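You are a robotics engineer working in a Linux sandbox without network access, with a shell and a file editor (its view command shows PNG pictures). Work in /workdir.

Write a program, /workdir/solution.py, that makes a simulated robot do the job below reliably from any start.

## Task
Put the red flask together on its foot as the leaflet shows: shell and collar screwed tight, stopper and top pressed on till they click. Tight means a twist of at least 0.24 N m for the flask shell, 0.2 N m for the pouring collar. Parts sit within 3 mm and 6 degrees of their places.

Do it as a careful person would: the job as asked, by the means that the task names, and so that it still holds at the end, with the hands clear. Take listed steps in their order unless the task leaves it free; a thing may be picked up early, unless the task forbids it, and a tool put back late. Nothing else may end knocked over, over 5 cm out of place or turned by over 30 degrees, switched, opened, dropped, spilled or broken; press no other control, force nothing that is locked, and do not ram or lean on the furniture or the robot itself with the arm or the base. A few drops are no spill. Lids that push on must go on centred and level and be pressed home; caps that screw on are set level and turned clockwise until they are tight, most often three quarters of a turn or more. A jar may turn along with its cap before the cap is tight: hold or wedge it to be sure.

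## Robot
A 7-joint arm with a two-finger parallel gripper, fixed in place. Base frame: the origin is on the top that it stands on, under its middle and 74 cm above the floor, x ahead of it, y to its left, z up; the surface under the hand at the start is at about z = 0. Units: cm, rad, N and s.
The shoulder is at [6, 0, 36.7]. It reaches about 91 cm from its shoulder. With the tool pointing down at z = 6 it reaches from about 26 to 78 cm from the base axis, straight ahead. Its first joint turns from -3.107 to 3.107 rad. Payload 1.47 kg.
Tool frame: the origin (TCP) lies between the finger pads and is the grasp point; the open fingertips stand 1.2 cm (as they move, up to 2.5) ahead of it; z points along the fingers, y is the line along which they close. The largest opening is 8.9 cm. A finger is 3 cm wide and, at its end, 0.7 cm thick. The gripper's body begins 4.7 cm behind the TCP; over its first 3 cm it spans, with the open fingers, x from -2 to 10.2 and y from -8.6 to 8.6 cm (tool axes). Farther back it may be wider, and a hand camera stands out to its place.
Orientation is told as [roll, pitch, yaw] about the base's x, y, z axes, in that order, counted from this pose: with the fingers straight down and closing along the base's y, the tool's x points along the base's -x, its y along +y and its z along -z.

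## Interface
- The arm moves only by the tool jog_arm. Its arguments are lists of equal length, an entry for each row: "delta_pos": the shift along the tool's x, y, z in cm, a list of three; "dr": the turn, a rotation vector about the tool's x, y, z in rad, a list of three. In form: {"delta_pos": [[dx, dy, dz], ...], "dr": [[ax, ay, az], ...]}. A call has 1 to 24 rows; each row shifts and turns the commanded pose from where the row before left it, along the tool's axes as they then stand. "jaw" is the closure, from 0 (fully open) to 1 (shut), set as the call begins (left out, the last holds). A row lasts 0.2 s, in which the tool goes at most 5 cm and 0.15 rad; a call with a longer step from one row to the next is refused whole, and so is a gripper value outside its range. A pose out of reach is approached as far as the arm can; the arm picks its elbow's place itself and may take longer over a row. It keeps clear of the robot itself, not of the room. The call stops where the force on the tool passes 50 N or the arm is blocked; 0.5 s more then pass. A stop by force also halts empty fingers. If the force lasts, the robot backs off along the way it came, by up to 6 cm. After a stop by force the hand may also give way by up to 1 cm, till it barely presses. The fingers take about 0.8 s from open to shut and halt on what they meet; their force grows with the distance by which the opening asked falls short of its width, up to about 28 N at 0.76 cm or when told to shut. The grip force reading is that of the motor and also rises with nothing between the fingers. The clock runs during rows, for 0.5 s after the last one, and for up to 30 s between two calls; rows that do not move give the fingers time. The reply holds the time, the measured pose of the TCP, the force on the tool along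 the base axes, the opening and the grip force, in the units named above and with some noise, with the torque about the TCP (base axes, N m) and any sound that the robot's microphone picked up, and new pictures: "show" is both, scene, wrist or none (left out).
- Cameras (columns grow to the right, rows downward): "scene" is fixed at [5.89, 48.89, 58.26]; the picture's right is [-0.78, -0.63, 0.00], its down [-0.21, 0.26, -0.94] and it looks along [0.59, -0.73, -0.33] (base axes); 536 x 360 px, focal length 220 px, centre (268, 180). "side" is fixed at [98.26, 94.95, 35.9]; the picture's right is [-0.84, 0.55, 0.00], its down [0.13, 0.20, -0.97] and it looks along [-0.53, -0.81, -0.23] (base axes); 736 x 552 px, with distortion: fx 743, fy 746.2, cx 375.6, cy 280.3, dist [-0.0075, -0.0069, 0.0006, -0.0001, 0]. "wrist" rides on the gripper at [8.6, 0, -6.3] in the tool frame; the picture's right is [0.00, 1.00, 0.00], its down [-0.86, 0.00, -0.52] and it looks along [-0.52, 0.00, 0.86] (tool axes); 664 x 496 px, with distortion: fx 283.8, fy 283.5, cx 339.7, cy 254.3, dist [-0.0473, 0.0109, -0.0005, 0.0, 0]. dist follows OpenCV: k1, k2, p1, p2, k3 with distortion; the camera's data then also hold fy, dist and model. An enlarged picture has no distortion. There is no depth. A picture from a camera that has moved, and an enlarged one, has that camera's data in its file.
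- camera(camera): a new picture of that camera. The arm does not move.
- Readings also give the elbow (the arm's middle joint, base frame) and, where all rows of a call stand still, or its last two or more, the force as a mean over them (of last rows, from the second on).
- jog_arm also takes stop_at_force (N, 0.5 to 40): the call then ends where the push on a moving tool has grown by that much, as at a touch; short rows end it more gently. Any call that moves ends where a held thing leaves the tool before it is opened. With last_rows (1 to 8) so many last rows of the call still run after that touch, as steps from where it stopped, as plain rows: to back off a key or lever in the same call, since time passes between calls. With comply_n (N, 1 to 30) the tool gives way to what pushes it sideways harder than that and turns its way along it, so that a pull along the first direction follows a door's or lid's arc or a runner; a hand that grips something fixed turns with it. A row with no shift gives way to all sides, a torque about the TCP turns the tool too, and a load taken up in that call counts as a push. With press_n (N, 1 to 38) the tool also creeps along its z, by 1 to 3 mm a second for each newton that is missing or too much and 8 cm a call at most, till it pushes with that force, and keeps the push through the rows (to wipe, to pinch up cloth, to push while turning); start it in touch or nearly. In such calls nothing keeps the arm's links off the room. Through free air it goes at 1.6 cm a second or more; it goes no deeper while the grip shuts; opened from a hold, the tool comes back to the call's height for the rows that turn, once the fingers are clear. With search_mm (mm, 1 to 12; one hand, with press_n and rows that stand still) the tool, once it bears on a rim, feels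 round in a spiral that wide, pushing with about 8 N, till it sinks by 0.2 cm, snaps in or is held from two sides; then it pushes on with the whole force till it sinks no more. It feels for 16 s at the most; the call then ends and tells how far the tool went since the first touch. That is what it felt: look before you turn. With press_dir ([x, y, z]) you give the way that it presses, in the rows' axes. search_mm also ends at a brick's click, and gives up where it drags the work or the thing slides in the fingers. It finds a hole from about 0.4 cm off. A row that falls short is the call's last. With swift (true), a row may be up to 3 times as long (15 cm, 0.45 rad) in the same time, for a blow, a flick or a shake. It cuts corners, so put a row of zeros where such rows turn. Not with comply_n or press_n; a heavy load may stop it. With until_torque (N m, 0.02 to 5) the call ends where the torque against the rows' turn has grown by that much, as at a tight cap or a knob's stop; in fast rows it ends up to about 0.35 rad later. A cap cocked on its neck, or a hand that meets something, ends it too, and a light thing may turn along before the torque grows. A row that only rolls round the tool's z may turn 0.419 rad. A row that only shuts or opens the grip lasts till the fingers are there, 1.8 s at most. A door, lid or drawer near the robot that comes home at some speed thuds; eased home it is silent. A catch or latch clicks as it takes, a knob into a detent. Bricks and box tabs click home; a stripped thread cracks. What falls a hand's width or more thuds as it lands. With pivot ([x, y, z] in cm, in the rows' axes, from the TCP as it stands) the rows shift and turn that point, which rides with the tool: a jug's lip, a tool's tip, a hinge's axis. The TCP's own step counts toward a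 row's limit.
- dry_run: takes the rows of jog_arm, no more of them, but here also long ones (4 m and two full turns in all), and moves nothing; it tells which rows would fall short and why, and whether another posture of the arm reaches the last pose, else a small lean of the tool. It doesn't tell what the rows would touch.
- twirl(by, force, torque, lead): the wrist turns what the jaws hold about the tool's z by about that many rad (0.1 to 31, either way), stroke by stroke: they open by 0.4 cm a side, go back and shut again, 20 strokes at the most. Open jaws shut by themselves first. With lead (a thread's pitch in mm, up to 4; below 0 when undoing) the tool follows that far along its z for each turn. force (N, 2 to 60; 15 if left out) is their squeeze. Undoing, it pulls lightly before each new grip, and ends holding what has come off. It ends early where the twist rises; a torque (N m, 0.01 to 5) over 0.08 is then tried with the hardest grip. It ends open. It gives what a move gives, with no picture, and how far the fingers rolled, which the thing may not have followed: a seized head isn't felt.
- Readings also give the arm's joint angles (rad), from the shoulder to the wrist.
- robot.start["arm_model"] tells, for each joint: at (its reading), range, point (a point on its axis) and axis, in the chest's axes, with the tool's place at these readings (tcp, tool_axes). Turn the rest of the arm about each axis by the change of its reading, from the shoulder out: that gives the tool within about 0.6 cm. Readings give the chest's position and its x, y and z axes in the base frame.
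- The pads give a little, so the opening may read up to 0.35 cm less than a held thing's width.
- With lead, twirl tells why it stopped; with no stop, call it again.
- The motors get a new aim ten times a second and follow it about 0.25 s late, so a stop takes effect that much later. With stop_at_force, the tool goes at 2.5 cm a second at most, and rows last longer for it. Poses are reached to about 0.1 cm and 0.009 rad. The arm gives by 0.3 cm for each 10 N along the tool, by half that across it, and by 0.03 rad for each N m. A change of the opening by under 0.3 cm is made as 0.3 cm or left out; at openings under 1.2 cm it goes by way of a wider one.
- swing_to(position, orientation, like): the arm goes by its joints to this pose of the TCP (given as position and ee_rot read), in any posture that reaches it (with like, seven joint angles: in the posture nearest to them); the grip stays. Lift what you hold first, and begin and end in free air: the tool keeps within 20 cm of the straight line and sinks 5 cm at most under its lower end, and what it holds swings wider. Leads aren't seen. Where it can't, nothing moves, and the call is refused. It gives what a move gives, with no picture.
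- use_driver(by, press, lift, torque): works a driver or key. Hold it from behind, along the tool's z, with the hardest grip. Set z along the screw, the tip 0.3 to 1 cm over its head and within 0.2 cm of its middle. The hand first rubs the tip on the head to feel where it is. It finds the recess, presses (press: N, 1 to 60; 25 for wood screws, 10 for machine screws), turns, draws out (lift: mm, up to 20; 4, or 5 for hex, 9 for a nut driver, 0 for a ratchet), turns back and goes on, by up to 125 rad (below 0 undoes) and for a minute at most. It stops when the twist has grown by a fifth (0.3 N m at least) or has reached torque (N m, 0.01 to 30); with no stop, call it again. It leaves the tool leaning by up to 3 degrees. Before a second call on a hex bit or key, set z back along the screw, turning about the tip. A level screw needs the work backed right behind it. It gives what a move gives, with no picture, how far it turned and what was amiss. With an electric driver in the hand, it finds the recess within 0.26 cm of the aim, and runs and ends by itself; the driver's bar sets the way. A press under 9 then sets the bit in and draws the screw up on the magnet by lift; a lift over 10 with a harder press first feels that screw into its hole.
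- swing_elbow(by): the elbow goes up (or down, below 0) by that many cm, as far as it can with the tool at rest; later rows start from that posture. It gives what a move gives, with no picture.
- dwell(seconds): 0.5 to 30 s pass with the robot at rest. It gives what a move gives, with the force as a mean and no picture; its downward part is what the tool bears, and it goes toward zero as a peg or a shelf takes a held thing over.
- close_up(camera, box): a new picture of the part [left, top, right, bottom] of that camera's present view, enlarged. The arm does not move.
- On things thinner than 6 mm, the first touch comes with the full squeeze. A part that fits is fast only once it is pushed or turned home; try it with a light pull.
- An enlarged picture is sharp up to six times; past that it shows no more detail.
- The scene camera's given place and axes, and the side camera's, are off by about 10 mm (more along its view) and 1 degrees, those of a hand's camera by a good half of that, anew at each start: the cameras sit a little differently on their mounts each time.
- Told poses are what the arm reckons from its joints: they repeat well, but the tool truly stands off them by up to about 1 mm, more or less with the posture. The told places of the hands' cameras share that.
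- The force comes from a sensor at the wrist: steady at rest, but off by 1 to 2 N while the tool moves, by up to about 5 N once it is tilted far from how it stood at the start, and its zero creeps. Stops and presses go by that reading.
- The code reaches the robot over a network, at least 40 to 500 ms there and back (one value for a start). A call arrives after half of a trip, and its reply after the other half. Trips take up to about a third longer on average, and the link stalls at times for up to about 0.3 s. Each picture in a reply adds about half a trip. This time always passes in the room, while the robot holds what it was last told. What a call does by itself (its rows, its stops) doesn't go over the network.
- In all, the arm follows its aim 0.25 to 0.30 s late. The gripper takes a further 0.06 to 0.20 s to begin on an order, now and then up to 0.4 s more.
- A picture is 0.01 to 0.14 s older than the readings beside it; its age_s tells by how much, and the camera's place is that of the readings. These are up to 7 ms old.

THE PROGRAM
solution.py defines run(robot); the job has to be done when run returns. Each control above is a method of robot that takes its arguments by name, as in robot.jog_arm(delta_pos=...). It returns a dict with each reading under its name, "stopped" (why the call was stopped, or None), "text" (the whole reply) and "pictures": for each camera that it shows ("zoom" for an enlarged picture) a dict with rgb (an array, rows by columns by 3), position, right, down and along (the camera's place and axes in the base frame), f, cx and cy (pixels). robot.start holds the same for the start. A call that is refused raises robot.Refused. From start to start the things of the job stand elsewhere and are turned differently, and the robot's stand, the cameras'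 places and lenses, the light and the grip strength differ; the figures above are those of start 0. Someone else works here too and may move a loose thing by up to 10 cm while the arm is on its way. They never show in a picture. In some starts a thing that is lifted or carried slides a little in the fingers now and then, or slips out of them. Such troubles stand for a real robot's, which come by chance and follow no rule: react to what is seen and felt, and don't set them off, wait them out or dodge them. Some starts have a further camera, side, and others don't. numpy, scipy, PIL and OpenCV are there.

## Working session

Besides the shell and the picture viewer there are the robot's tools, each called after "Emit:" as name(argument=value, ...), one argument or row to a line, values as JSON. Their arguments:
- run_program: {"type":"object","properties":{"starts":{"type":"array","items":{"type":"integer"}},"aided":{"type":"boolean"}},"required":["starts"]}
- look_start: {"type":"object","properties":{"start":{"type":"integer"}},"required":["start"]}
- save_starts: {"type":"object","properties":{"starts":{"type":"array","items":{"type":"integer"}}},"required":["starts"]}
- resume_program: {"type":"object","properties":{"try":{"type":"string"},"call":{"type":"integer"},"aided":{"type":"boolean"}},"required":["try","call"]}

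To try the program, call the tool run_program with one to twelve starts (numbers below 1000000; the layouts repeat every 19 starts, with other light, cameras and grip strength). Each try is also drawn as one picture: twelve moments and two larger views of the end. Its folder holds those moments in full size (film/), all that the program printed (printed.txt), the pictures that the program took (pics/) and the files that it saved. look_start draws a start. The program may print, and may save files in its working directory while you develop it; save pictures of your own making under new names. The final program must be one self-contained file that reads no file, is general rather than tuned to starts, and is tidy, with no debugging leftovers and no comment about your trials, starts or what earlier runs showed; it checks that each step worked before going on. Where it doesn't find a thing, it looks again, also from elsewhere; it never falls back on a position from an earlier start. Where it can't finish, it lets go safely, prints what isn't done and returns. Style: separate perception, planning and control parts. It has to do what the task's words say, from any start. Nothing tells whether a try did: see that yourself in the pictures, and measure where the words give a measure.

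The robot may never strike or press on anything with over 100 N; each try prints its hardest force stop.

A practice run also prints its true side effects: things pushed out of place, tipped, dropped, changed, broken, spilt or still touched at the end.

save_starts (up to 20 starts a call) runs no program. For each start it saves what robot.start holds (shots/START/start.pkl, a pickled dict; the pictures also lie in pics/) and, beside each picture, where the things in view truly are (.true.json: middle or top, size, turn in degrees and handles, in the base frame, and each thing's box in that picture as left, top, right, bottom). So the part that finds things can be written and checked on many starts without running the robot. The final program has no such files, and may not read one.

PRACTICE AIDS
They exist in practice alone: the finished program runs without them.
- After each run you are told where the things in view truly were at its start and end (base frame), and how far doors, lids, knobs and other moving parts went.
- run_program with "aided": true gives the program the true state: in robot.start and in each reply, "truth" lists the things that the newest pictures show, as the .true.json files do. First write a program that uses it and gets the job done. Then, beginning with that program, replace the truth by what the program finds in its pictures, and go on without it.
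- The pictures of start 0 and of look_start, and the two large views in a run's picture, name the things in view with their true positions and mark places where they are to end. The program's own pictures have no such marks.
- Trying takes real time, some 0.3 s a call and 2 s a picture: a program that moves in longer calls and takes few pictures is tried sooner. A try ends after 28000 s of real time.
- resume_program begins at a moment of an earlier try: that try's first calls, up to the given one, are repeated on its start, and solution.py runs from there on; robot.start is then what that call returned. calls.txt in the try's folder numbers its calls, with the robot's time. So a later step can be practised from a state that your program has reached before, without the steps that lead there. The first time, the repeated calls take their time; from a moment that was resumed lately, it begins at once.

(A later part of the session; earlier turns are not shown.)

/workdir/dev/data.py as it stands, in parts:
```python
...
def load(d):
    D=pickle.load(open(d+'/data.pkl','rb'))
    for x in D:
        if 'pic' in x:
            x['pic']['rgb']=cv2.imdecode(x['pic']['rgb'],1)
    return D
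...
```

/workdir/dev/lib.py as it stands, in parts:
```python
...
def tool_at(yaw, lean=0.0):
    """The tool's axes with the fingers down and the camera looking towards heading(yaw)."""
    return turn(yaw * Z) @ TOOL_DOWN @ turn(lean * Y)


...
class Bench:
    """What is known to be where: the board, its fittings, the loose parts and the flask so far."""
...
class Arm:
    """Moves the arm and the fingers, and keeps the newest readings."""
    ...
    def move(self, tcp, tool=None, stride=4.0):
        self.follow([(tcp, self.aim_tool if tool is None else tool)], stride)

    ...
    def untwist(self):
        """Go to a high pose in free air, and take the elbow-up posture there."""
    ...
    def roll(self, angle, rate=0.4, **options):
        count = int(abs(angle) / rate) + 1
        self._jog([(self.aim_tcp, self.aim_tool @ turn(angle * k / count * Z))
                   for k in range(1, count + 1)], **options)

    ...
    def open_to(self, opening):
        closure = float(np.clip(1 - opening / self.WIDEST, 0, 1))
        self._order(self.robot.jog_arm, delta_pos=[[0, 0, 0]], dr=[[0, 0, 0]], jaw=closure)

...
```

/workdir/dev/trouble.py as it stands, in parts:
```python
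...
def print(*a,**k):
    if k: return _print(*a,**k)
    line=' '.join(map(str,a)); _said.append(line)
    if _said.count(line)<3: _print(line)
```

Emit:
run_program(
  starts=[200,201,202,203,204,205,206,207,208,209,210,211],
)

```text
start 200: the program ran to its end; ended at 533 s after 304 calls; force stops 0; side effects: none; picture: runs/044_start200/film.png
truly, at the start (base frame, cm): rubber cushion middle [57.5, 28.8, 3.3], turned -135.0 degrees; glass liner middle [47.9, 2.3, 9.3], turned -135.0 degrees; neck seal middle [64.2, 34.8, 3.7], turned -135.0 degrees; flask shell middle [40.2, -5.5, 9.8], turned -135.0 degrees; pouring collar middle [39.1, 11.1, 3.7], turned -135.0 degrees; flask stopper middle [32.7, 4.7, 4.2], turned -135.0 degrees; flask top middle [67.4, 24.5, 4.8], turned -135.0 degrees; flask foot middle [52.5, 15.3, 3.5], turned -135.0 degrees; flask board middle [52.5, 15.3, 1.8], turned -135.0 degrees
truly, at the end (base frame, cm): rubber cushion middle [52.6, 15.4, 3.8], turned -137.0 degrees; glass liner middle [52.5, 15.4, 10.2], turned -71.0 degrees; neck seal middle [52.6, 15.4, 15.9], turned -138.0 degrees; flask shell middle [52.6, 15.3, 10.8], turned -136.0 degrees; pouring collar middle [52.6, 15.3, 17.9], turned -179.0 degrees; flask stopper middle [52.6, 15.3, 19.1], turned -135.0 degrees; flask top middle [52.6, 15.3, 19.5], turned -135.0 degrees; flask foot middle [52.6, 15.3, 3.5], turned -136.0 degrees; flask board middle [52.5, 15.3, 1.8], turned -135.0 degrees; flask leaflet middle [90.0, 14.6, 13.3], turned -135.0 degrees
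Survey: the robot refused a move (it found no way there; nothing moved); looking again.
The flask is assembled.

start 201: the program ran to its end; ended at 573 s after 296 calls; force stops 0; side effects: none; picture: runs/044_start201/film.png
truly, at the start (base frame, cm): rubber cushion middle [54.0, 25.2, 3.3], turned -135.0 degrees; glass liner middle [44.4, -1.3, 9.3], turned -135.0 degrees; neck seal middle [60.7, 31.2, 3.7], turned -135.0 degrees; flask shell middle [36.6, -9.1, 9.8], turned -135.0 degrees; pouring collar middle [35.6, 7.6, 3.7], turned -135.0 degrees; flask stopper middle [29.2, 1.2, 4.2], turned -135.0 degrees; flask top middle [63.9, 21.0, 4.8], turned -135.0 degrees; flask foot middle [49.0, 11.8, 3.5], turned -135.0 degrees; flask board middle [49.0, 11.8, 1.8], turned -135.0 degrees
truly, at the end (base frame, cm): rubber cushion middle [49.1, 11.8, 3.8], turned -137.0 degrees; glass liner middle [49.1, 11.7, 10.2], turned -70.0 degrees; neck seal middle [49.1, 11.7, 15.9], turned -137.0 degrees; flask shell middle [49.0, 11.8, 10.8], turned -136.0 degrees; pouring collar middle [49.0, 11.8, 17.9], turned -134.0 degrees; flask stopper middle [49.0, 11.8, 19.1], turned -134.0 degrees; flask top middle [49.0, 11.8, 19.5], turned -135.0 degrees; flask foot middle [49.0, 11.8, 3.5], turned -137.0 degrees; flask board middle [49.0, 11.8, 1.8], turned -135.0 degrees; flask leaflet middle [78.7, 4.2, 13.3], turned -133.0 degrees
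The flask is assembled.

start 202: the program ran to its end; ended at 546 s after 293 calls; force stops 0; side effects: none; picture: runs/044_start202/film.png
truly, at the start (base frame, cm): rubber cushion middle [50.4, 21.7, 3.3], turned -135.0 degrees; glass liner middle [40.9, -4.8, 9.3], turned -135.0 degrees; neck seal middle [57.1, 27.7, 3.7], turned -135.0 degrees; flask shell middle [33.1, -12.6, 9.8], turned -135.0 degrees; pouring collar middle [32.0, 4.0, 3.7], turned -135.0 degrees; flask stopper middle [25.7, -2.3, 4.2], turned -135.0 degrees; flask top middle [60.3, 17.5, 4.8], turned -135.0 degrees; flask foot middle [45.5, 8.3, 3.5], turned -135.0 degrees; flask board middle [45.5, 8.3, 1.8], turned -135.0 degrees
truly, at the end (base frame, cm): rubber cushion middle [45.5, 8.3, 3.8], turned -135.0 degrees; glass liner middle [45.4, 8.3, 10.2], turned -68.0 degrees; neck seal middle [45.5, 8.2, 15.9], turned -135.0 degrees; flask shell middle [45.5, 8.3, 10.8], turned -135.0 degrees; pouring collar middle [45.5, 8.3, 17.9], turned -131.0 degrees; flask stopper middle [45.5, 8.3, 19.1], turned -142.0 degrees; flask top middle [45.5, 8.3, 19.5], turned -142.0 degrees; flask foot middle [45.5, 8.3, 3.5], turned -137.0 degrees; flask board middle [45.5, 8.3, 1.8], turned -135.0 degrees; flask leaflet middle [84.6, 10.6, 13.3], turned -134.0 degrees
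The flask is assembled.

start 203: the program ran to its end; ended at 611 s after 298 calls; force stops 0; side effects: none; picture: runs/044_start203/film.png
truly, at the start (base frame, cm): rubber cushion middle [54.0, 18.2, 3.3], turned -135.0 degrees; glass liner middle [44.4, -8.4, 9.3], turned -135.0 degrees; neck seal middle [60.7, 24.2, 3.7], turned -135.0 degrees; flask shell middle [36.6, -16.1, 9.8], turned -135.0 degrees; pouring collar middle [35.6, 0.5, 3.7], turned -135.0 degrees; flask stopper middle [29.2, -5.9, 4.2], turned -135.0 degrees; flask top middle [63.9, 13.9, 4.8], turned -135.0 degrees; flask foot middle [49.0, 4.7, 3.5], turned -135.0 degrees; flask board middle [49.0, 4.7, 1.8], turned -135.0 degrees
truly, at the end (base frame, cm): rubber cushion middle [49.0, 4.8, 3.8], turned -138.0 degrees; glass liner middle [49.0, 4.8, 10.2], turned -70.0 degrees; neck seal middle [49.0, 4.7, 15.9], turned -138.0 degrees; flask shell middle [49.0, 4.7, 10.8], turned -136.0 degrees; pouring collar middle [49.0, 4.7, 17.9], turned -135.0 degrees; flask stopper middle [49.0, 4.7, 19.1], turned -125.0 degrees; flask top middle [49.0, 4.7, 19.5], turned -135.0 degrees; flask foot middle [49.0, 4.7, 3.5], turned -136.0 degrees; flask board middle [49.0, 4.7, 1.8], turned -135.0 degrees; flask leaflet middle [87.3, 6.8, 13.3], turned -135.0 degrees
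The flask is assembled.

start 204: the program ran to its end; ended at 1263 s after 845 calls; force stops 0; side effects: pressed on leaflet shelves with the arm or base; picture: runs/044_start204/film.png
truly, at the start (base frame, cm): rubber cushion middle [54.0, 25.2, 3.3], turned -135.0 degrees; glass liner middle [44.4, -1.3, 9.3], turned -135.0 degrees; neck seal middle [60.7, 31.3, 3.7], turned -135.0 degrees; flask shell middle [36.6, -9.1, 9.8], turned -135.0 degrees; pouring collar middle [35.6, 7.6, 3.7], turned -135.0 degrees; flask stopper middle [29.2, 1.2, 4.2], turned -135.0 degrees; flask top middle [63.9, 21.0, 4.8], turned -135.0 degrees
truly, at the end (base frame, cm): rubber cushion middle [48.9, 11.8, 3.8], turned -131.0 degrees; glass liner middle [48.9, 11.8, 10.2], turned -67.0 degrees; neck seal middle [49.0, 11.9, 15.9], turned -134.0 degrees; flask shell middle [49.0, 11.8, 10.8], turned -136.0 degrees; pouring collar middle [49.0, 11.8, 17.9], turned -173.0 degrees; flask stopper middle [22.7, 0.6, 4.2], turned -144.0 degrees; flask top middle [63.9, 21.0, 4.8], turned -135.0 degrees; flask foot middle [49.0, 11.8, 3.5], turned -137.0 degrees; flask board middle [49.0, 11.8, 1.8], turned -135.0 degrees
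the arm did not get there (out of reach); looking again.
The stopper: the arm did not get there (out of reach); looking again.
The stopper: the arm did not get there (out of reach); looking again.
The stopper: the arm did not get there (stopped in row 2: the arm was blocked (forearm on something outside); the commanded pose is now the measured one); looking again.
The stopper: the arm did not get there (out of reach); looking again.
The stopper: the arm did not get there (out of reach); looking again.
The stopper: the arm did not get there (out of reach); looking again.
The stopper: the arm did not get there (out of reach); looking again.
The stopper: the arm did not get there (out of reach); looking again.
The stopper: the arm did not get there (out of reach); looking again.
The stopper: the arm did not get there (out of reach); looking again.
The stopper: the arm did not get there (out of reach); looking again.
The stopper: the arm did not get there (out of reach); looking again.
The stopper: the arm did not get there (out of reach); looking again.
The stopper: the arm did not get there (out of reach); looking again.
The stopper: the arm did not get there (out of reach); looking again.
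The stopper: the arm did not get there (stopped in row 6: the arm was blocked (upper arm on something outside); the commanded pose is now the measured one); looking again.
The stopper: the arm did not get there (out of reach); looking again.
The stopper: the arm did not get there (out of reach); looking again.
The stopper: the arm did not get there (out of reach); looking again.
The stopper: the arm did not get there (out of reach); looking again.
The stopper: the arm did not get there (out of reach); looking again.
The stopper: the arm did not get there (out of reach); looking again.
The stopper: the arm did not get there (out of reach); looking again.
The stopper: the arm did not get there (out of reach); looking again.
The stopper: the arm did not get there (stopped in row 3: the arm was blocked (forearm on something outside); the commanded pose is now the measured one); looking again.
The stopper: the arm did not get there (out of reach); looking again.
The stopper: the arm did not get there (out of reach); looking again.
The stopper: the arm did not get there (out of reach); looking again.
The stopper: the arm did not get there (out of reach); looking again.
The stopper: the arm did not get there (out of reach); looking again.
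Not done: stopper, top (too many tries).

start 205: the program ran to its end; ended at 554 s after 291 calls; force stops 0; side effects: none; picture: runs/044_start205/film.png
truly, at the start (base frame, cm): rubber cushion middle [54.0, 18.2, 3.3], turned -135.0 degrees; glass liner middle [44.4, -8.4, 9.3], turned -135.0 degrees; neck seal middle [60.7, 24.2, 3.7], turned -135.0 degrees; flask shell middle [36.6, -16.1, 9.8], turned -135.0 degrees; pouring collar middle [35.6, 0.5, 3.7], turned -135.0 degrees; flask stopper middle [29.2, -5.9, 4.2], turned -135.0 degrees; flask top middle [63.9, 13.9, 4.8], turned -135.0 degrees; flask foot middle [49.0, 4.7, 3.5], turned -135.0 degrees; flask board middle [49.0, 4.7, 1.8], turned -135.0 degrees
truly, at the end (base frame, cm): rubber cushion middle [49.0, 4.7, 3.8], turned -135.0 degrees; glass liner middle [48.9, 4.7, 10.2], turned -71.0 degrees; neck seal middle [48.9, 4.8, 15.9], turned -138.0 degrees; flask shell middle [49.0, 4.7, 10.8], turned -137.0 degrees; pouring collar middle [49.0, 4.7, 17.9], turned -135.0 degrees; flask stopper middle [49.0, 4.7, 19.1], turned -135.0 degrees; flask top middle [49.0, 4.7, 19.5], turned -135.0 degrees; flask foot middle [49.0, 4.7, 3.5], turned -137.0 degrees; flask board middle [49.0, 4.7, 1.8], turned -135.0 degrees; flask leaflet middle [85.5, 3.8, 13.3], turned -136.0 degrees
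The flask is assembled.

start 206: the program ran to its end; ended at 645 s after 354 calls; force stops 0; side effects: none; picture: runs/044_start206/film.png
truly, at the start (base frame, cm): rubber cushion middle [54.0, 25.2, 3.3], turned -135.0 degrees; glass liner middle [44.4, -1.3, 9.3], turned -135.0 degrees; neck seal middle [60.7, 31.2, 3.7], turned -135.0 degrees; flask shell middle [36.6, -9.1, 9.8], turned -135.0 degrees; pouring collar middle [35.6, 7.6, 3.7], turned -135.0 degrees; flask stopper middle [29.2, 1.2, 4.2], turned -135.0 degrees; flask top middle [63.9, 21.0, 4.8], turned -135.0 degrees; flask foot middle [49.0, 11.8, 3.5], turned -135.0 degrees; flask board middle [49.0, 11.8, 1.8], turned -135.0 degrees
truly, at the end (base frame, cm): rubber cushion middle [49.0, 11.8, 3.8], turned -135.0 degrees; glass liner middle [49.1, 11.8, 10.2], turned -67.0 degrees; neck seal middle [49.2, 11.7, 15.9], turned -136.0 degrees; flask shell middle [49.0, 11.8, 10.8], turned -136.0 degrees; pouring collar middle [49.0, 11.8, 17.9], turned -173.0 degrees; flask stopper middle [49.0, 11.8, 19.1], turned -135.0 degrees; flask top middle [49.0, 11.8, 19.5], turned -135.0 degrees; flask foot middle [49.0, 11.8, 3.5], turned -137.0 degrees; flask board middle [49.0, 11.8, 1.8], turned -135.0 degrees; flask leaflet middle [84.3, 10.7, 13.3], turned -135.0 degrees
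The shell: it is not seen in the fingers; looking again.
The flask is assembled.

start 207: the program ran to its end; ended at 627 s after 329 calls; force stops 0; side effects: none; picture: runs/044_start207/film.png
truly, at the start (base frame, cm): rubber cushion middle [54.0, 25.2, 3.3], turned -135.0 degrees; glass liner middle [44.4, -1.3, 9.3], turned -135.0 degrees; neck seal middle [60.7, 31.2, 3.7], turned -135.0 degrees; flask shell middle [36.6, -9.1, 9.8], turned -135.0 degrees; pouring collar middle [35.6, 7.6, 3.7], turned -135.0 degrees; flask stopper middle [29.2, 1.2, 4.2], turned -135.0 degrees; flask top middle [63.9, 21.0, 4.8], turned -135.0 degrees; flask foot middle [49.0, 11.8, 3.5], turned -135.0 degrees; flask board middle [49.0, 11.8, 1.8], turned -135.0 degrees
truly, at the end (base frame, cm): rubber cushion middle [49.1, 11.8, 3.8], turned -136.0 degrees; glass liner middle [49.2, 11.8, 10.2], turned -70.0 degrees; neck seal middle [49.2, 11.8, 15.9], turned -138.0 degrees; flask shell middle [49.1, 11.8, 10.8], turned -134.0 degrees; pouring collar middle [49.1, 11.8, 17.9], turned -139.0 degrees; flask stopper middle [49.1, 11.8, 19.1], turned -133.0 degrees; flask top middle [49.1, 11.8, 19.5], turned -134.0 degrees; flask foot middle [49.1, 11.8, 3.5], turned -136.0 degrees; flask board middle [49.0, 11.8, 1.8], turned -135.0 degrees; flask leaflet middle [86.5, 11.1, 13.3], turned -135.0 degrees
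The shell: it slipped; looking again.
The flask is assembled.

start 208: the program ran to its end; ended at 519 s after 301 calls; force stops 0; side effects: none; picture: runs/044_start208/film.png
truly, at the start (base frame, cm): rubber cushion middle [54.0, 25.2, 3.3], turned -135.0 degrees; glass liner middle [44.4, -1.3, 9.3], turned -135.0 degrees; neck seal middle [60.7, 31.2, 3.7], turned -135.0 degrees; flask shell middle [36.6, -9.1, 9.8], turned -135.0 degrees; pouring collar middle [35.6, 7.6, 3.7], turned -135.0 degrees; flask stopper middle [29.2, 1.2, 4.2], turned -135.0 degrees; flask top middle [63.9, 21.0, 4.8], turned -135.0 degrees; flask foot middle [49.0, 11.8, 3.5], turned -135.0 degrees; flask board middle [49.0, 11.8, 1.8], turned -135.0 degrees
truly, at the end (base frame, cm): rubber cushion middle [49.1, 11.9, 3.8], turned -138.0 degrees; glass liner middle [49.1, 11.8, 10.2], turned -70.0 degrees; neck seal middle [49.0, 11.8, 15.9], turned -137.0 degrees; flask shell middle [49.0, 11.8, 10.8], turned -135.0 degrees; pouring collar middle [49.0, 11.8, 17.9], turned -170.0 degrees; flask stopper middle [49.0, 11.8, 19.1], turned -134.0 degrees; flask top middle [49.0, 11.8, 19.5], turned -135.0 degrees; flask foot middle [49.0, 11.8, 3.5], turned -137.0 degrees; flask board middle [49.0, 11.8, 1.8], turned -135.0 degrees; flask leaflet middle [86.5, 11.1, 13.3], turned -135.0 degrees
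The flask is assembled.

start 209: the program ran to its end; ended at 524 s after 297 calls; force stops 0; side effects: none; picture: runs/044_start209/film.png
truly, at the start (base frame, cm): rubber cushion middle [54.0, 32.3, 3.3], turned -135.0 degrees; glass liner middle [44.4, 5.8, 9.3], turned -135.0 degrees; neck seal middle [60.7, 38.3, 3.7], turned -135.0 degrees; flask shell middle [36.6, -2.0, 9.8], turned -135.0 degrees; pouring collar middle [35.6, 14.6, 3.7], turned -135.0 degrees; flask stopper middle [29.2, 8.3, 4.2], turned -135.0 degrees; flask top middle [63.9, 28.1, 4.8], turned -135.0 degrees; flask foot middle [49.0, 18.9, 3.5], turned -135.0 degrees; flask board middle [49.0, 18.9, 1.8], turned -135.0 degrees
truly, at the end (base frame, cm): rubber cushion middle [49.1, 18.9, 3.8], turned -137.0 degrees; glass liner middle [49.0, 18.8, 10.2], turned -71.0 degrees; neck seal middle [49.0, 18.8, 15.9], turned -139.0 degrees; flask shell middle [49.0, 18.9, 10.8], turned -136.0 degrees; pouring collar middle [49.0, 18.9, 17.9], turned -175.0 degrees; flask stopper middle [49.0, 18.9, 19.1], turned -135.0 degrees; flask top middle [49.0, 18.9, 19.5], turned -135.0 degrees; flask foot middle [49.0, 18.9, 3.5], turned -137.0 degrees; flask board middle [49.0, 18.9, 1.8], turned -135.0 degrees; flask leaflet middle [82.5, 15.0, 13.3], turned -136.0 degrees
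The flask is assembled.

start 210: the program ran to its end; ended at 525 s after 296 calls; force stops 0; side effects: none; picture: runs/044_start210/film.png
truly, at the start (base frame, cm): rubber cushion middle [54.0, 32.3, 3.3], turned -135.0 degrees; glass liner middle [44.4, 5.8, 9.3], turned -135.0 degrees; neck seal middle [60.7, 38.3, 3.7], turned -135.0 degrees; flask shell middle [36.6, -2.0, 9.8], turned -135.0 degrees; pouring collar middle [35.6, 14.6, 3.7], turned -135.0 degrees; flask stopper middle [29.2, 8.3, 4.2], turned -135.0 degrees; flask top middle [63.9, 28.1, 4.8], turned -135.0 degrees; flask foot middle [49.0, 18.9, 3.5], turned -135.0 degrees; flask board middle [49.0, 18.9, 1.8], turned -135.0 degrees
truly, at the end (base frame, cm): rubber cushion middle [49.0, 18.9, 3.8], turned -138.0 degrees; glass liner middle [49.0, 19.0, 10.2], turned -74.0 degrees; neck seal middle [49.0, 18.9, 15.9], turned -141.0 degrees; flask shell middle [49.0, 18.9, 10.8], turned -136.0 degrees; pouring collar middle [49.0, 18.9, 17.9], turned -178.0 degrees; flask stopper middle [49.0, 18.9, 19.1], turned -134.0 degrees; flask top middle [49.0, 18.9, 19.5], turned -135.0 degrees; flask foot middle [49.0, 18.9, 3.5], turned -136.0 degrees; flask board middle [49.0, 18.9, 1.8], turned -135.0 degrees; flask leaflet middle [86.4, 20.1, 13.3], turned -136.0 degrees
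The flask is assembled.

start 211: the program ran to its end; ended at 549 s after 296 calls; force stops 0; side effects: none; picture: runs/044_start211/film.png
truly, at the start (base frame, cm): rubber cushion middle [54.0, 32.3, 3.3], turned -135.0 degrees; glass liner middle [44.4, 5.8, 9.3], turned -135.0 degrees; neck seal middle [60.7, 38.3, 3.7], turned -135.0 degrees; flask shell middle [36.6, -2.0, 9.8], turned -135.0 degrees; pouring collar middle [35.6, 14.6, 3.7], turned -135.0 degrees; flask stopper middle [29.2, 8.3, 4.2], turned -135.0 degrees; flask top middle [63.9, 28.1, 4.8], turned -135.0 degrees; flask foot middle [49.0, 18.9, 3.5], turned -135.0 degrees; flask board middle [49.0, 18.9, 1.8], turned -135.0 degrees
truly, at the end (base frame, cm): rubber cushion middle [49.1, 18.9, 3.8], turned -135.0 degrees; glass liner middle [49.1, 18.9, 10.2], turned -69.0 degrees; neck seal middle [49.2, 19.0, 15.9], turned -136.0 degrees; flask shell middle [49.1, 18.9, 10.8], turned -136.0 degrees; pouring collar middle [49.1, 18.9, 17.9], turned 178.0 degrees; flask stopper middle [49.1, 18.9, 19.1], turned -134.0 degrees; flask top middle [49.1, 18.9, 19.5], turned -135.0 degrees; flask foot middle [49.1, 18.9, 3.5], turned -136.0 degrees; flask board middle [49.0, 18.9, 1.8], turned -135.0 degrees; flask leaflet middle [88.5, 21.4, 13.3], turned -137.0 degrees
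The flask is assembled.
```

View /workdir/runs/044_start204/film.png

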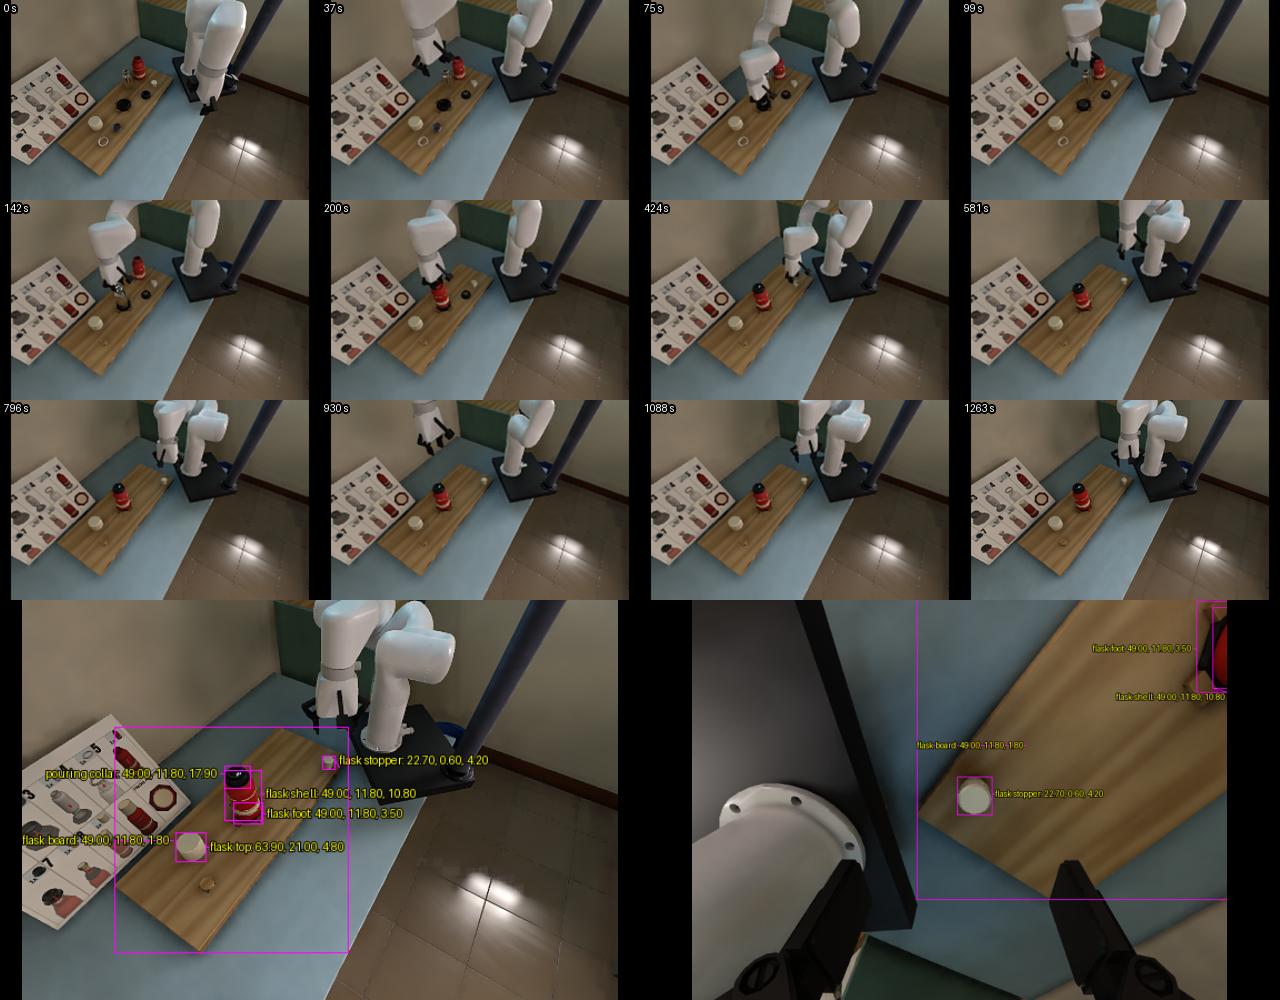

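```bash
cd /workdir; head -8 runs/044_start204/printed.txt | cut -c1-200; sed -n '205,275p' runs/044_start204/calls.txt | cut -c1-200; head -8 runs/044_start200/calls.txt | cut -c1-250
```

```text
The stopper: it is no longer where it was; looking again.
The stopper: the arm did not get there (out of reach); looking again.
The stopper: the arm did not get there (out of reach); looking again.
The stopper: the arm did not get there (out of reach); looking again.
The stopper: the arm did not get there (stopped in row 2: the arm was blocked (forearm on something outside); the commanded pose is now the measured one); looking again.
The stopper: the arm did not get there (out of reach); looking again.
The stopper: the arm did not get there (out of reach); looking again.
The stopper: the arm did not get there (out of reach); looking again.
205 407.2 s jog_arm
206 408.0 s jog_arm
207 408.9 s jog_arm
208 409.7 s jog_arm
209 410.6 s jog_arm
210 411.4 s jog_arm
211 412.2 s jog_arm
212 413.1 s jog_arm
213 414.3 s jog_arm
214 415.4 s jog_arm
215 417.1 s jog_arm
216 418.0 s jog_arm
217 418.0 s close_up
218 419.7 s jog_arm
219 422.5 s jog_arm
220 422.6 s camera
221 424.2 s jog_arm
222 424.2 s close_up
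223 425.6 s jog_arm
224 427.7 s jog_arm
225 428.9 s jog_arm
226 430.9 s jog_arm
227 431.0 s camera
228 434.1 s jog_arm
229 434.2 s camera
230 436.5 s jog_arm
231 436.6 s camera
232 437.4 s close_up
233 439.1 s jog_arm
234 441.9 s jog_arm
235 442.0 s camera
236 444.8 s jog_arm
237 445.8 s dwell
238 447.1 s jog_arm
239 449.3 s jog_arm
240 450.0 s jog_arm
241 450.7 s swing_to
242 451.4 s jog_arm
243 452.5 s jog_arm
244 453.6 s dwell
245 454.4 s jog_arm
246 456.7 s jog_arm
247 458.5 s jog_arm
248 459.7 s swing_to
249 460.6 s jog_arm
250 461.6 s jog_arm
251 462.7 s dwell
252 463.5 s jog_arm
253 464.7 s jog_arm
254 465.6 s jog_arm
255 467.9 s jog_arm
256 468.8 s jog_arm
257 469.8 s jog_arm
258 470.6 s jog_arm
259 472.8 s jog_arm
260 472.9 s camera
261 475.2 s jog_arm
262 475.3 s camera
263 477.6 s jog_arm
264 477.7 s camera
265 478.5 s close_up
266 479.6 s jog_arm
267 480.8 s jog_arm
268 481.8 s jog_arm
269 484.6 s swing_to
270 486.1 s jog_arm
271 488.9 s jog_arm
272 488.9 s camera
273 491.5 s jog_arm
274 492.6 s dwell
275 493.8 s jog_arm
1 0.9 s jog_arm
2 2.1 s jog_arm
3 3.8 s jog_arm
4 6.9 s jog_arm
5 7.9 s jog_arm
6 8.7 s jog_arm
7 9.9 s jog_arm
8 13.5 s swing_to
```

```bash
cd /workdir && python3 - <<'E'
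import pickle,glob,numpy as np
s=pickle.load(open(sorted(glob.glob('shots/*/start.pkl'))[0],'rb'))
print(s.keys()); m=s['arm_model']
print(m)
print(s['text'][:1500])
E
cat > /tmp/starts.py <<'E'
import pickle,glob,numpy as np
for f in sorted(glob.glob('/workdir/shots/*/start.pkl'),key=lambda f:int(f.split('/')[-2])):
    s=pickle.load(open(f,'rb')); print(f.split('/')[-2],s['position'],s['ee_rot'],s['joint angles'],s['elbow'])
E
python3 /tmp/starts.py
```

```text
dict_keys(['stopped', 'text', 'clock', 'position', 'ee_rot', 'ft_force', 'wrist_torque', 'width', 'gripper_force', 'joint angles', 'elbow', 'chest position', 'chest axes', 'pictures', 'arm_model'])
{'at': [-1.74219, -0.94702, 1.25158, 2.26212, 0.89989, 1.39434, 2.23751], 'range': [[-3.05433, 3.05433], [-2.02458, 2.05949], [-3.05433, 3.05433], [-0.05236, 3.15905], [-3.05433, 3.05433], [-1.65806, 3.10669], [-3.05433, 3.05433]], 'point': [[6.0, 0.0, 0.0], [6.0, 0.0, 0.0], [10.05, 23.44, 17.12], [14.8, 21.64, 18.45], [40.94, -1.78, 17.17], [40.94, -1.78, 17.17], [45.64, -7.75, 7.47]], 'axis': [[0.0, 0.0, 1.0], [0.9854, -0.1705, 0.0], [0.1384, 0.7998, 0.584], [0.4038, 0.4929, -0.7707], [0.6085, -0.7738, -0.176], [0.7861, 0.6181, 0.0005], [0.0001, 0.0007, -1.0]], 'slides': [False, False, False, False, False, False, False], 'tcp': [45.64, -7.74, -7.51], 'tool_axes': [[-1.0, 0.0004, -0.0001], [0.0004, 1.0, 0.0007], [0.0001, 0.0007, -1.0]]}
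clock: 0.0
position: [45.65, -7.76, 29.18]
ee_rot: [0.0, 0.0, 0.0]
ft_force: [0.0, 0.0, 0.0]
wrist_torque: [0.0, 0.0, 0.0]
width: 8.88
gripper_force: 0.2
joint angles: [-1.742, -0.948, 1.251, 2.262, 0.901, 1.395, 2.238]
elbow: [14.79, 21.61, 55.19]
chest position: [0.01, 0.01, 36.7]
chest axes: [[1.0, -0.0002, 0.0], [0.0002, 1.0, 0.0], [0.0, 0.0, 1.0]]
0 [45.65, -7.76, 29.18] [0.0, 0.0, 0.0] [-1.742, -0.948, 1.251, 2.262, 0.901, 1.395, 2.238] [14.79, 21.61, 55.19]
1 [46.17, 3.08, 26.87] [0.0, 0.0, -0.002] [1.466, -0.583, -1.276, 2.34, -0.637, 1.086, -2.564] [9.4, -15.32, 61.99]
2 [44.31, 13.35, 29.09] [0.0, -0.002, 0.001] [1.632, -0.499, -1.182, 2.307, -0.522, 1.098, -2.389] [11.6, -12.01, 63.39]
3 [36.47, 34.75, 26.82] [0.0, 0.0, 0.0] [0.749, 0.044, 0.103, 2.168, -0.005, 0.932, -2.286] [10.42, 4.79, 65.69]
4 [45.87, -6.21, 30.71] [0.0, 0.0, 0.0] [-1.688, -0.922, 1.218, 2.239, 0.86, 1.412, 2.295] [13.49, 21.5, 55.8]
5 [19.45, 37.82, 32.3] [-0.002, 0.002, 0.002] [1.103, -0.22, 0.119, 2.285, 0.03, 1.077, -1.939] [4.81, -0.9, 66.39]
6 [45.86, 6.1, 35.61] [0.0, 0.0, -0.002] [1.59, -0.764, -1.119, 2.159, -0.681, 1.422, -2.41] [11.1, -18.49, 59.41]
7 [46.12, -3.51, 27.99] [0.0, 0.0, 0.0] [1.337, -0.677, -1.264, 2.314, -0.705, 1.173, -2.67] [6.9, -17.8, 60.51]
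8 [46.62, 21.17, 30.07] [0.0, 0.0, 0.0] [0.365, -0.01, 0.117, 2.129, 0.002, 1.021, -2.662] [10.39, 2.3, 66.09]
9 [45.99, -5.44, 26.34] [0.0, 0.0, 0.0] [-1.684, -0.922, 1.321, 2.309, 0.927, 1.307, 2.295] [13.62, 21.8, 55.4]
10 [45.57, 27.82, 34.11] [0.0, 0.0, 0.0] [0.487, 0.038, 0.127, 1.955, -0.005, 1.148, -2.525] [11.29, 3.59, 65.8]
11 [45.86, -6.41, 27.72] [0.0, 0.0, 0.0] [-1.707, -0.935, 1.286, 2.286, 0.913, 1.349, 2.271] [14.12, 21.8, 55.3]
12 [45.77, -6.87, 28.33] [0.0, 0.0, 0.0] [-1.717, -0.939, 1.271, 2.278, 0.906, 1.368, 2.26] [14.29, 21.79, 55.29]
13 [40.8, 34.45, 36.04] [0.0, 0.0, 0.0] [0.684, 0.047, 0.099, 1.888, -0.005, 1.206, -2.358] [10.81, 4.61, 65.69]
14 [46.04, -4.98, 28.03] [0.0, 0.0, 0.0] [-1.655, -0.902, 1.279, 2.286, 0.885, 1.332, 2.323] [12.9, 21.6, 56.0]
15 [27.72, 41.28, 26.67] [0.0, 0.0, 0.0] [0.97, 0.059, 0.117, 2.154, -0.009, 0.929, -2.049] [9.4, 6.1, 65.6]
16 [36.59, 9.23, 26.19] [0.002, 0.0, -0.002] [1.173, -0.644, -0.84, 2.628, -0.539, 1.045, -2.405] [3.91, -15.1, 62.2]
17 [45.47, -8.63, 26.76] [0.0, 0.0, 0.0] [-1.777, -0.96, 1.309, 2.297, 0.946, 1.347, 2.197] [15.71, 21.69, 54.61]
18 [49.63, -19.76, 29.34] [0.0, 0.0, 0.0] [-0.368, 0.065, -0.058, 2.066, 0.005, 1.011, 2.712] [12.48, -2.8, 65.59]
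```

```bash
cd /workdir && cat > /tmp/exp2.py <<'E'
def run(robot):
    b=Bench(); arm=Arm(robot,b); arm.open_to(8.9); arm.untwist()
    def show(tag):
        r=robot.dwell(seconds=0.5); print(tag,np.round(arm.tcp,1),np.round(arm.joints,2),r['elbow'],r['stopped'])
    def back():
        arm.move(np.array([36,0,24.]),tool_at(-0.8)); 
        if max(abs(arm.joints[2]),abs(arm.joints[4]))>0.4: arm.untwist()
    for z,yaw,lean in ((23,-0.8,0),(12,-0.8,0),(12,np.pi,-0.3),(12,np.pi,-0.55)):
        print('z',z,'yaw',yaw,'lean',lean)
        try:
            arm.move(np.array([36,0,24.]),tool_at(-0.8))
            if yaw>0: arm.roll(-arm.joints[6])
            arm.move(np.array([32,0,24.]),tool_at(yaw,lean))
            for r in (30,28,27,26,25,24,22,20,18):
                if lean==0 and r<23: break
                arm.move(np.array([r,0,z]),tool_at(yaw,lean)); show(r)
        except Mishap as m: print(m); show('end')
        try:
            arm.move(np.array([32,0,24.])); arm.move(np.array([36,0,24.]),tool_at(yaw)); arm.untwist()
        except Mishap as m: print('back',m)
E
cat dev/lib.py /tmp/exp2.py > solution.py
```

```text
(no output)
```

Emit:
run_program(
  starts=[0],
  aided=true,
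)

```text
start 0: the program ran to its end; ended at 156 s after 99 calls; force stops 0; side effects: none; picture: runs/045_start0/film.png
truly, at the start (base frame, cm): rubber cushion middle [54.0, 32.3, 3.3], turned -135.0 degrees; glass liner middle [44.4, 5.8, 9.3], turned -135.0 degrees; neck seal middle [60.7, 38.3, 3.7], turned -135.0 degrees; flask shell middle [36.6, -2.0, 9.8], turned -135.0 degrees; pouring collar middle [35.6, 14.6, 3.7], turned -135.0 degrees; flask stopper middle [29.2, 8.3, 4.2], turned -135.0 degrees; flask top middle [63.9, 28.1, 4.8], turned -135.0 degrees; flask foot middle [49.0, 18.9, 3.5], turned -135.0 degrees; flask board middle [49.0, 18.9, 1.8], turned -135.0 degrees
truly, at the end (base frame, cm): rubber cushion middle [54.0, 32.3, 3.3], turned -135.0 degrees; glass liner middle [44.4, 5.8, 9.3], turned -135.0 degrees; neck seal middle [60.7, 38.3, 3.7], turned -135.0 degrees; flask shell middle [25.1, -45.6, 3.7], turned -117.0 degrees; pouring collar middle [35.6, 14.6, 3.7], turned -135.0 degrees; flask stopper middle [29.2, 8.3, 4.2], turned -135.0 degrees; flask top middle [63.9, 28.1, 4.8], turned -135.0 degrees; flask foot middle [49.0, 18.9, 3.5], turned -135.0 degrees; flask board middle [49.0, 18.9, 1.8], turned -135.0 degrees
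3.02 -0.07  1.02 -2.29] [-13.7, -1.7, 58.9] None
26 [26.  0. 23.] [ 0.06 -0.98 -0.07  3.05 -0.07  1.07 -2.29] [-15.21, -1.71, 57.5] None
25 [25.  0. 23.] [ 0.06 -1.04 -0.07  3.08 -0.07  1.11 -2.29] [-16.59, -1.79, 56.01] None
24 [24.  0. 23.] [ 0.06 -1.12 -0.07  3.1  -0.07  1.16 -2.29] [-17.99, -1.81, 54.19] None
z 12 yaw -0.8 lean 0
30 [30.  0. 12.] [ 0.09 -0.26 -0.13  3.05 -0.09  0.35 -2.28] [3.59, -0.92, 66.4] None
28 [28. -0. 12.] [ 0.08 -0.34 -0.12  3.12 -0.11  0.36 -2.27] [1.29, -1.0, 66.1] None
27 [27.   0.1 11.9] [ 0.07 -0.38 -0.12  3.16 -0.12  0.37 -2.26] [-0.01, -0.99, 65.8] None
26 [26.   0.1 12. ] [ 0.43 -0.5  -0.74  3.15 -0.75  0.49 -1.89] [-2.2, -7.61, 64.31] None
25 [25.1  0.  12. ] [ 0.68 -0.75 -1.15  3.14 -1.15  0.75 -1.66] [-5.21, -15.19, 59.7] None
24 [24.  0. 12.] [ 0.74 -1.06 -1.34  3.15 -1.35  1.06 -1.59] [-9.0, -20.6, 52.11] None
z 12 yaw 3.141592653589793 lean -0.3
30 [30. -0. 12.] [-0.39 -0.06  0.4   2.8   0.04  0.7  -0.04] [9.48, 0.79, 66.28] None
28 [28.2 -0.  12.2] [-0.37 -0.14  0.39  2.87  0.09  0.7  -0.07] [7.39, 1.58, 66.4] None
27 [27.  -0.  12.1] [-0.36 -0.17  0.39  2.9   0.11  0.7  -0.08] [6.7, 1.9, 66.4] None
26 [26. -0. 12.] [-0.35 -0.2   0.39  2.93  0.12  0.7  -0.09] [5.8, 2.2, 66.4] None
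25 [25.1 -0.  12. ] [-0.34 -0.24  0.38  2.97  0.15  0.7  -0.11] [4.49, 2.61, 66.3] None
24 [24.1 -0.  12.1] [-0.37 -0.29  0.44  3.    0.2   0.71 -0.14] [3.2, 3.39, 66.1] None
22 [22.  -0.1 12. ] [-0.33 -0.36  0.42  3.06  0.24  0.73 -0.17] [1.19, 3.92, 65.81] None
20 [20. -0. 12.] [-0.29 -0.46  0.4   3.13  0.28  0.76 -0.18] [-1.58, 4.39, 65.09] None
18 [18. -0. 12.] [ 0.6  -0.74 -0.98  3.16 -0.78  0.98  0.48] [-5.89, -13.42, 60.41] None
z 12 yaw 3.141592653589793 lean -0.55
30 [30.  -0.  12.1] [-0.38  0.14  0.37  2.58 -0.06  0.98  0.05] [15.2, -1.6, 65.0] None
28 [28.  0. 12.] [-0.38  0.09  0.37  2.65 -0.04  0.96  0.04] [13.8, -1.0, 65.4] None
27 [27. -0. 12.] [-0.38  0.07  0.37  2.68 -0.03  0.95  0.03] [13.11, -0.8, 65.59] None
26 [26.  -0.  12.1] [-0.38  0.04  0.37  2.72 -0.02  0.94  0.02] [12.28, -0.4, 65.8] None
25 [25.  0. 12.] [-0.37  0.01  0.37  2.75 -0.    0.93  0.01] [11.5, -0.11, 66.0] None
24 [24.  0. 12.] [-0.37 -0.02  0.38  2.79  0.01  0.92 -0.  ] [10.69, 0.22, 66.1] None
22 [22.1 -0.  12. ] [-0.36 -0.08  0.38  2.85  0.04  0.91 -0.03] [9.09, 0.91, 66.3] None
20 [20.  0. 12.] [-0.35 -0.14  0.37  2.92  0.07  0.91 -0.05] [7.3, 1.6, 66.4] None
18 [18. -0. 12.] [-0.39 -0.22  0.44  2.99  0.12  0.91 -0.09] [5.3, 2.71, 66.29] None
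```

```bash
cd /workdir && cp dev/good_v2.py solution.py && python3 - <<'E'
import cv2,json,numpy as np
outs=[]
for cam in ('scene','side'):
    im=cv2.imread(f'shots/0/pics/000_{cam}.png'); 
    if im is None: im=cv2.imread(f'start0/pics/000_{cam}.png')
    j=json.load(open(f'start0/pics/000_{cam}.json'))
    A=np.array([j['right'],j['down'],j['along']]); p=np.array(j['position'])
    def pr(q):
        l=A@(np.array(q,float)-p); return np.array([j['cx']+j['f']*l[0]/l[2],j['cy']+j['f']*l[1]/l[2]])
    c=pr([6,0,8]); k=5 if cam=='scene' else 3.2; o=c-np.array([400,330])/k
    im=cv2.warpAffine(im,np.array([[k,0,-k*o[0]],[0,k,-k*o[1]]]),(800,600),flags=cv2.INTER_CUBIC); im=(255*(im/255.)**0.6).astype(np.uint8)
    for z,col in ((0,(0,255,0)),(10,(0,0,255))):
        P=np.array([(pr([x,y,z])-o)*k for x,y in ((15,15),(15,-15),(-15,-15),(-15,15))]).astype(np.int32); cv2.polylines(im,[P],True,col,1)
    outs.append(im)
cv2.imwrite('/tmp/t.png',np.hstack(outs))
E
```

```text
(no output)
```

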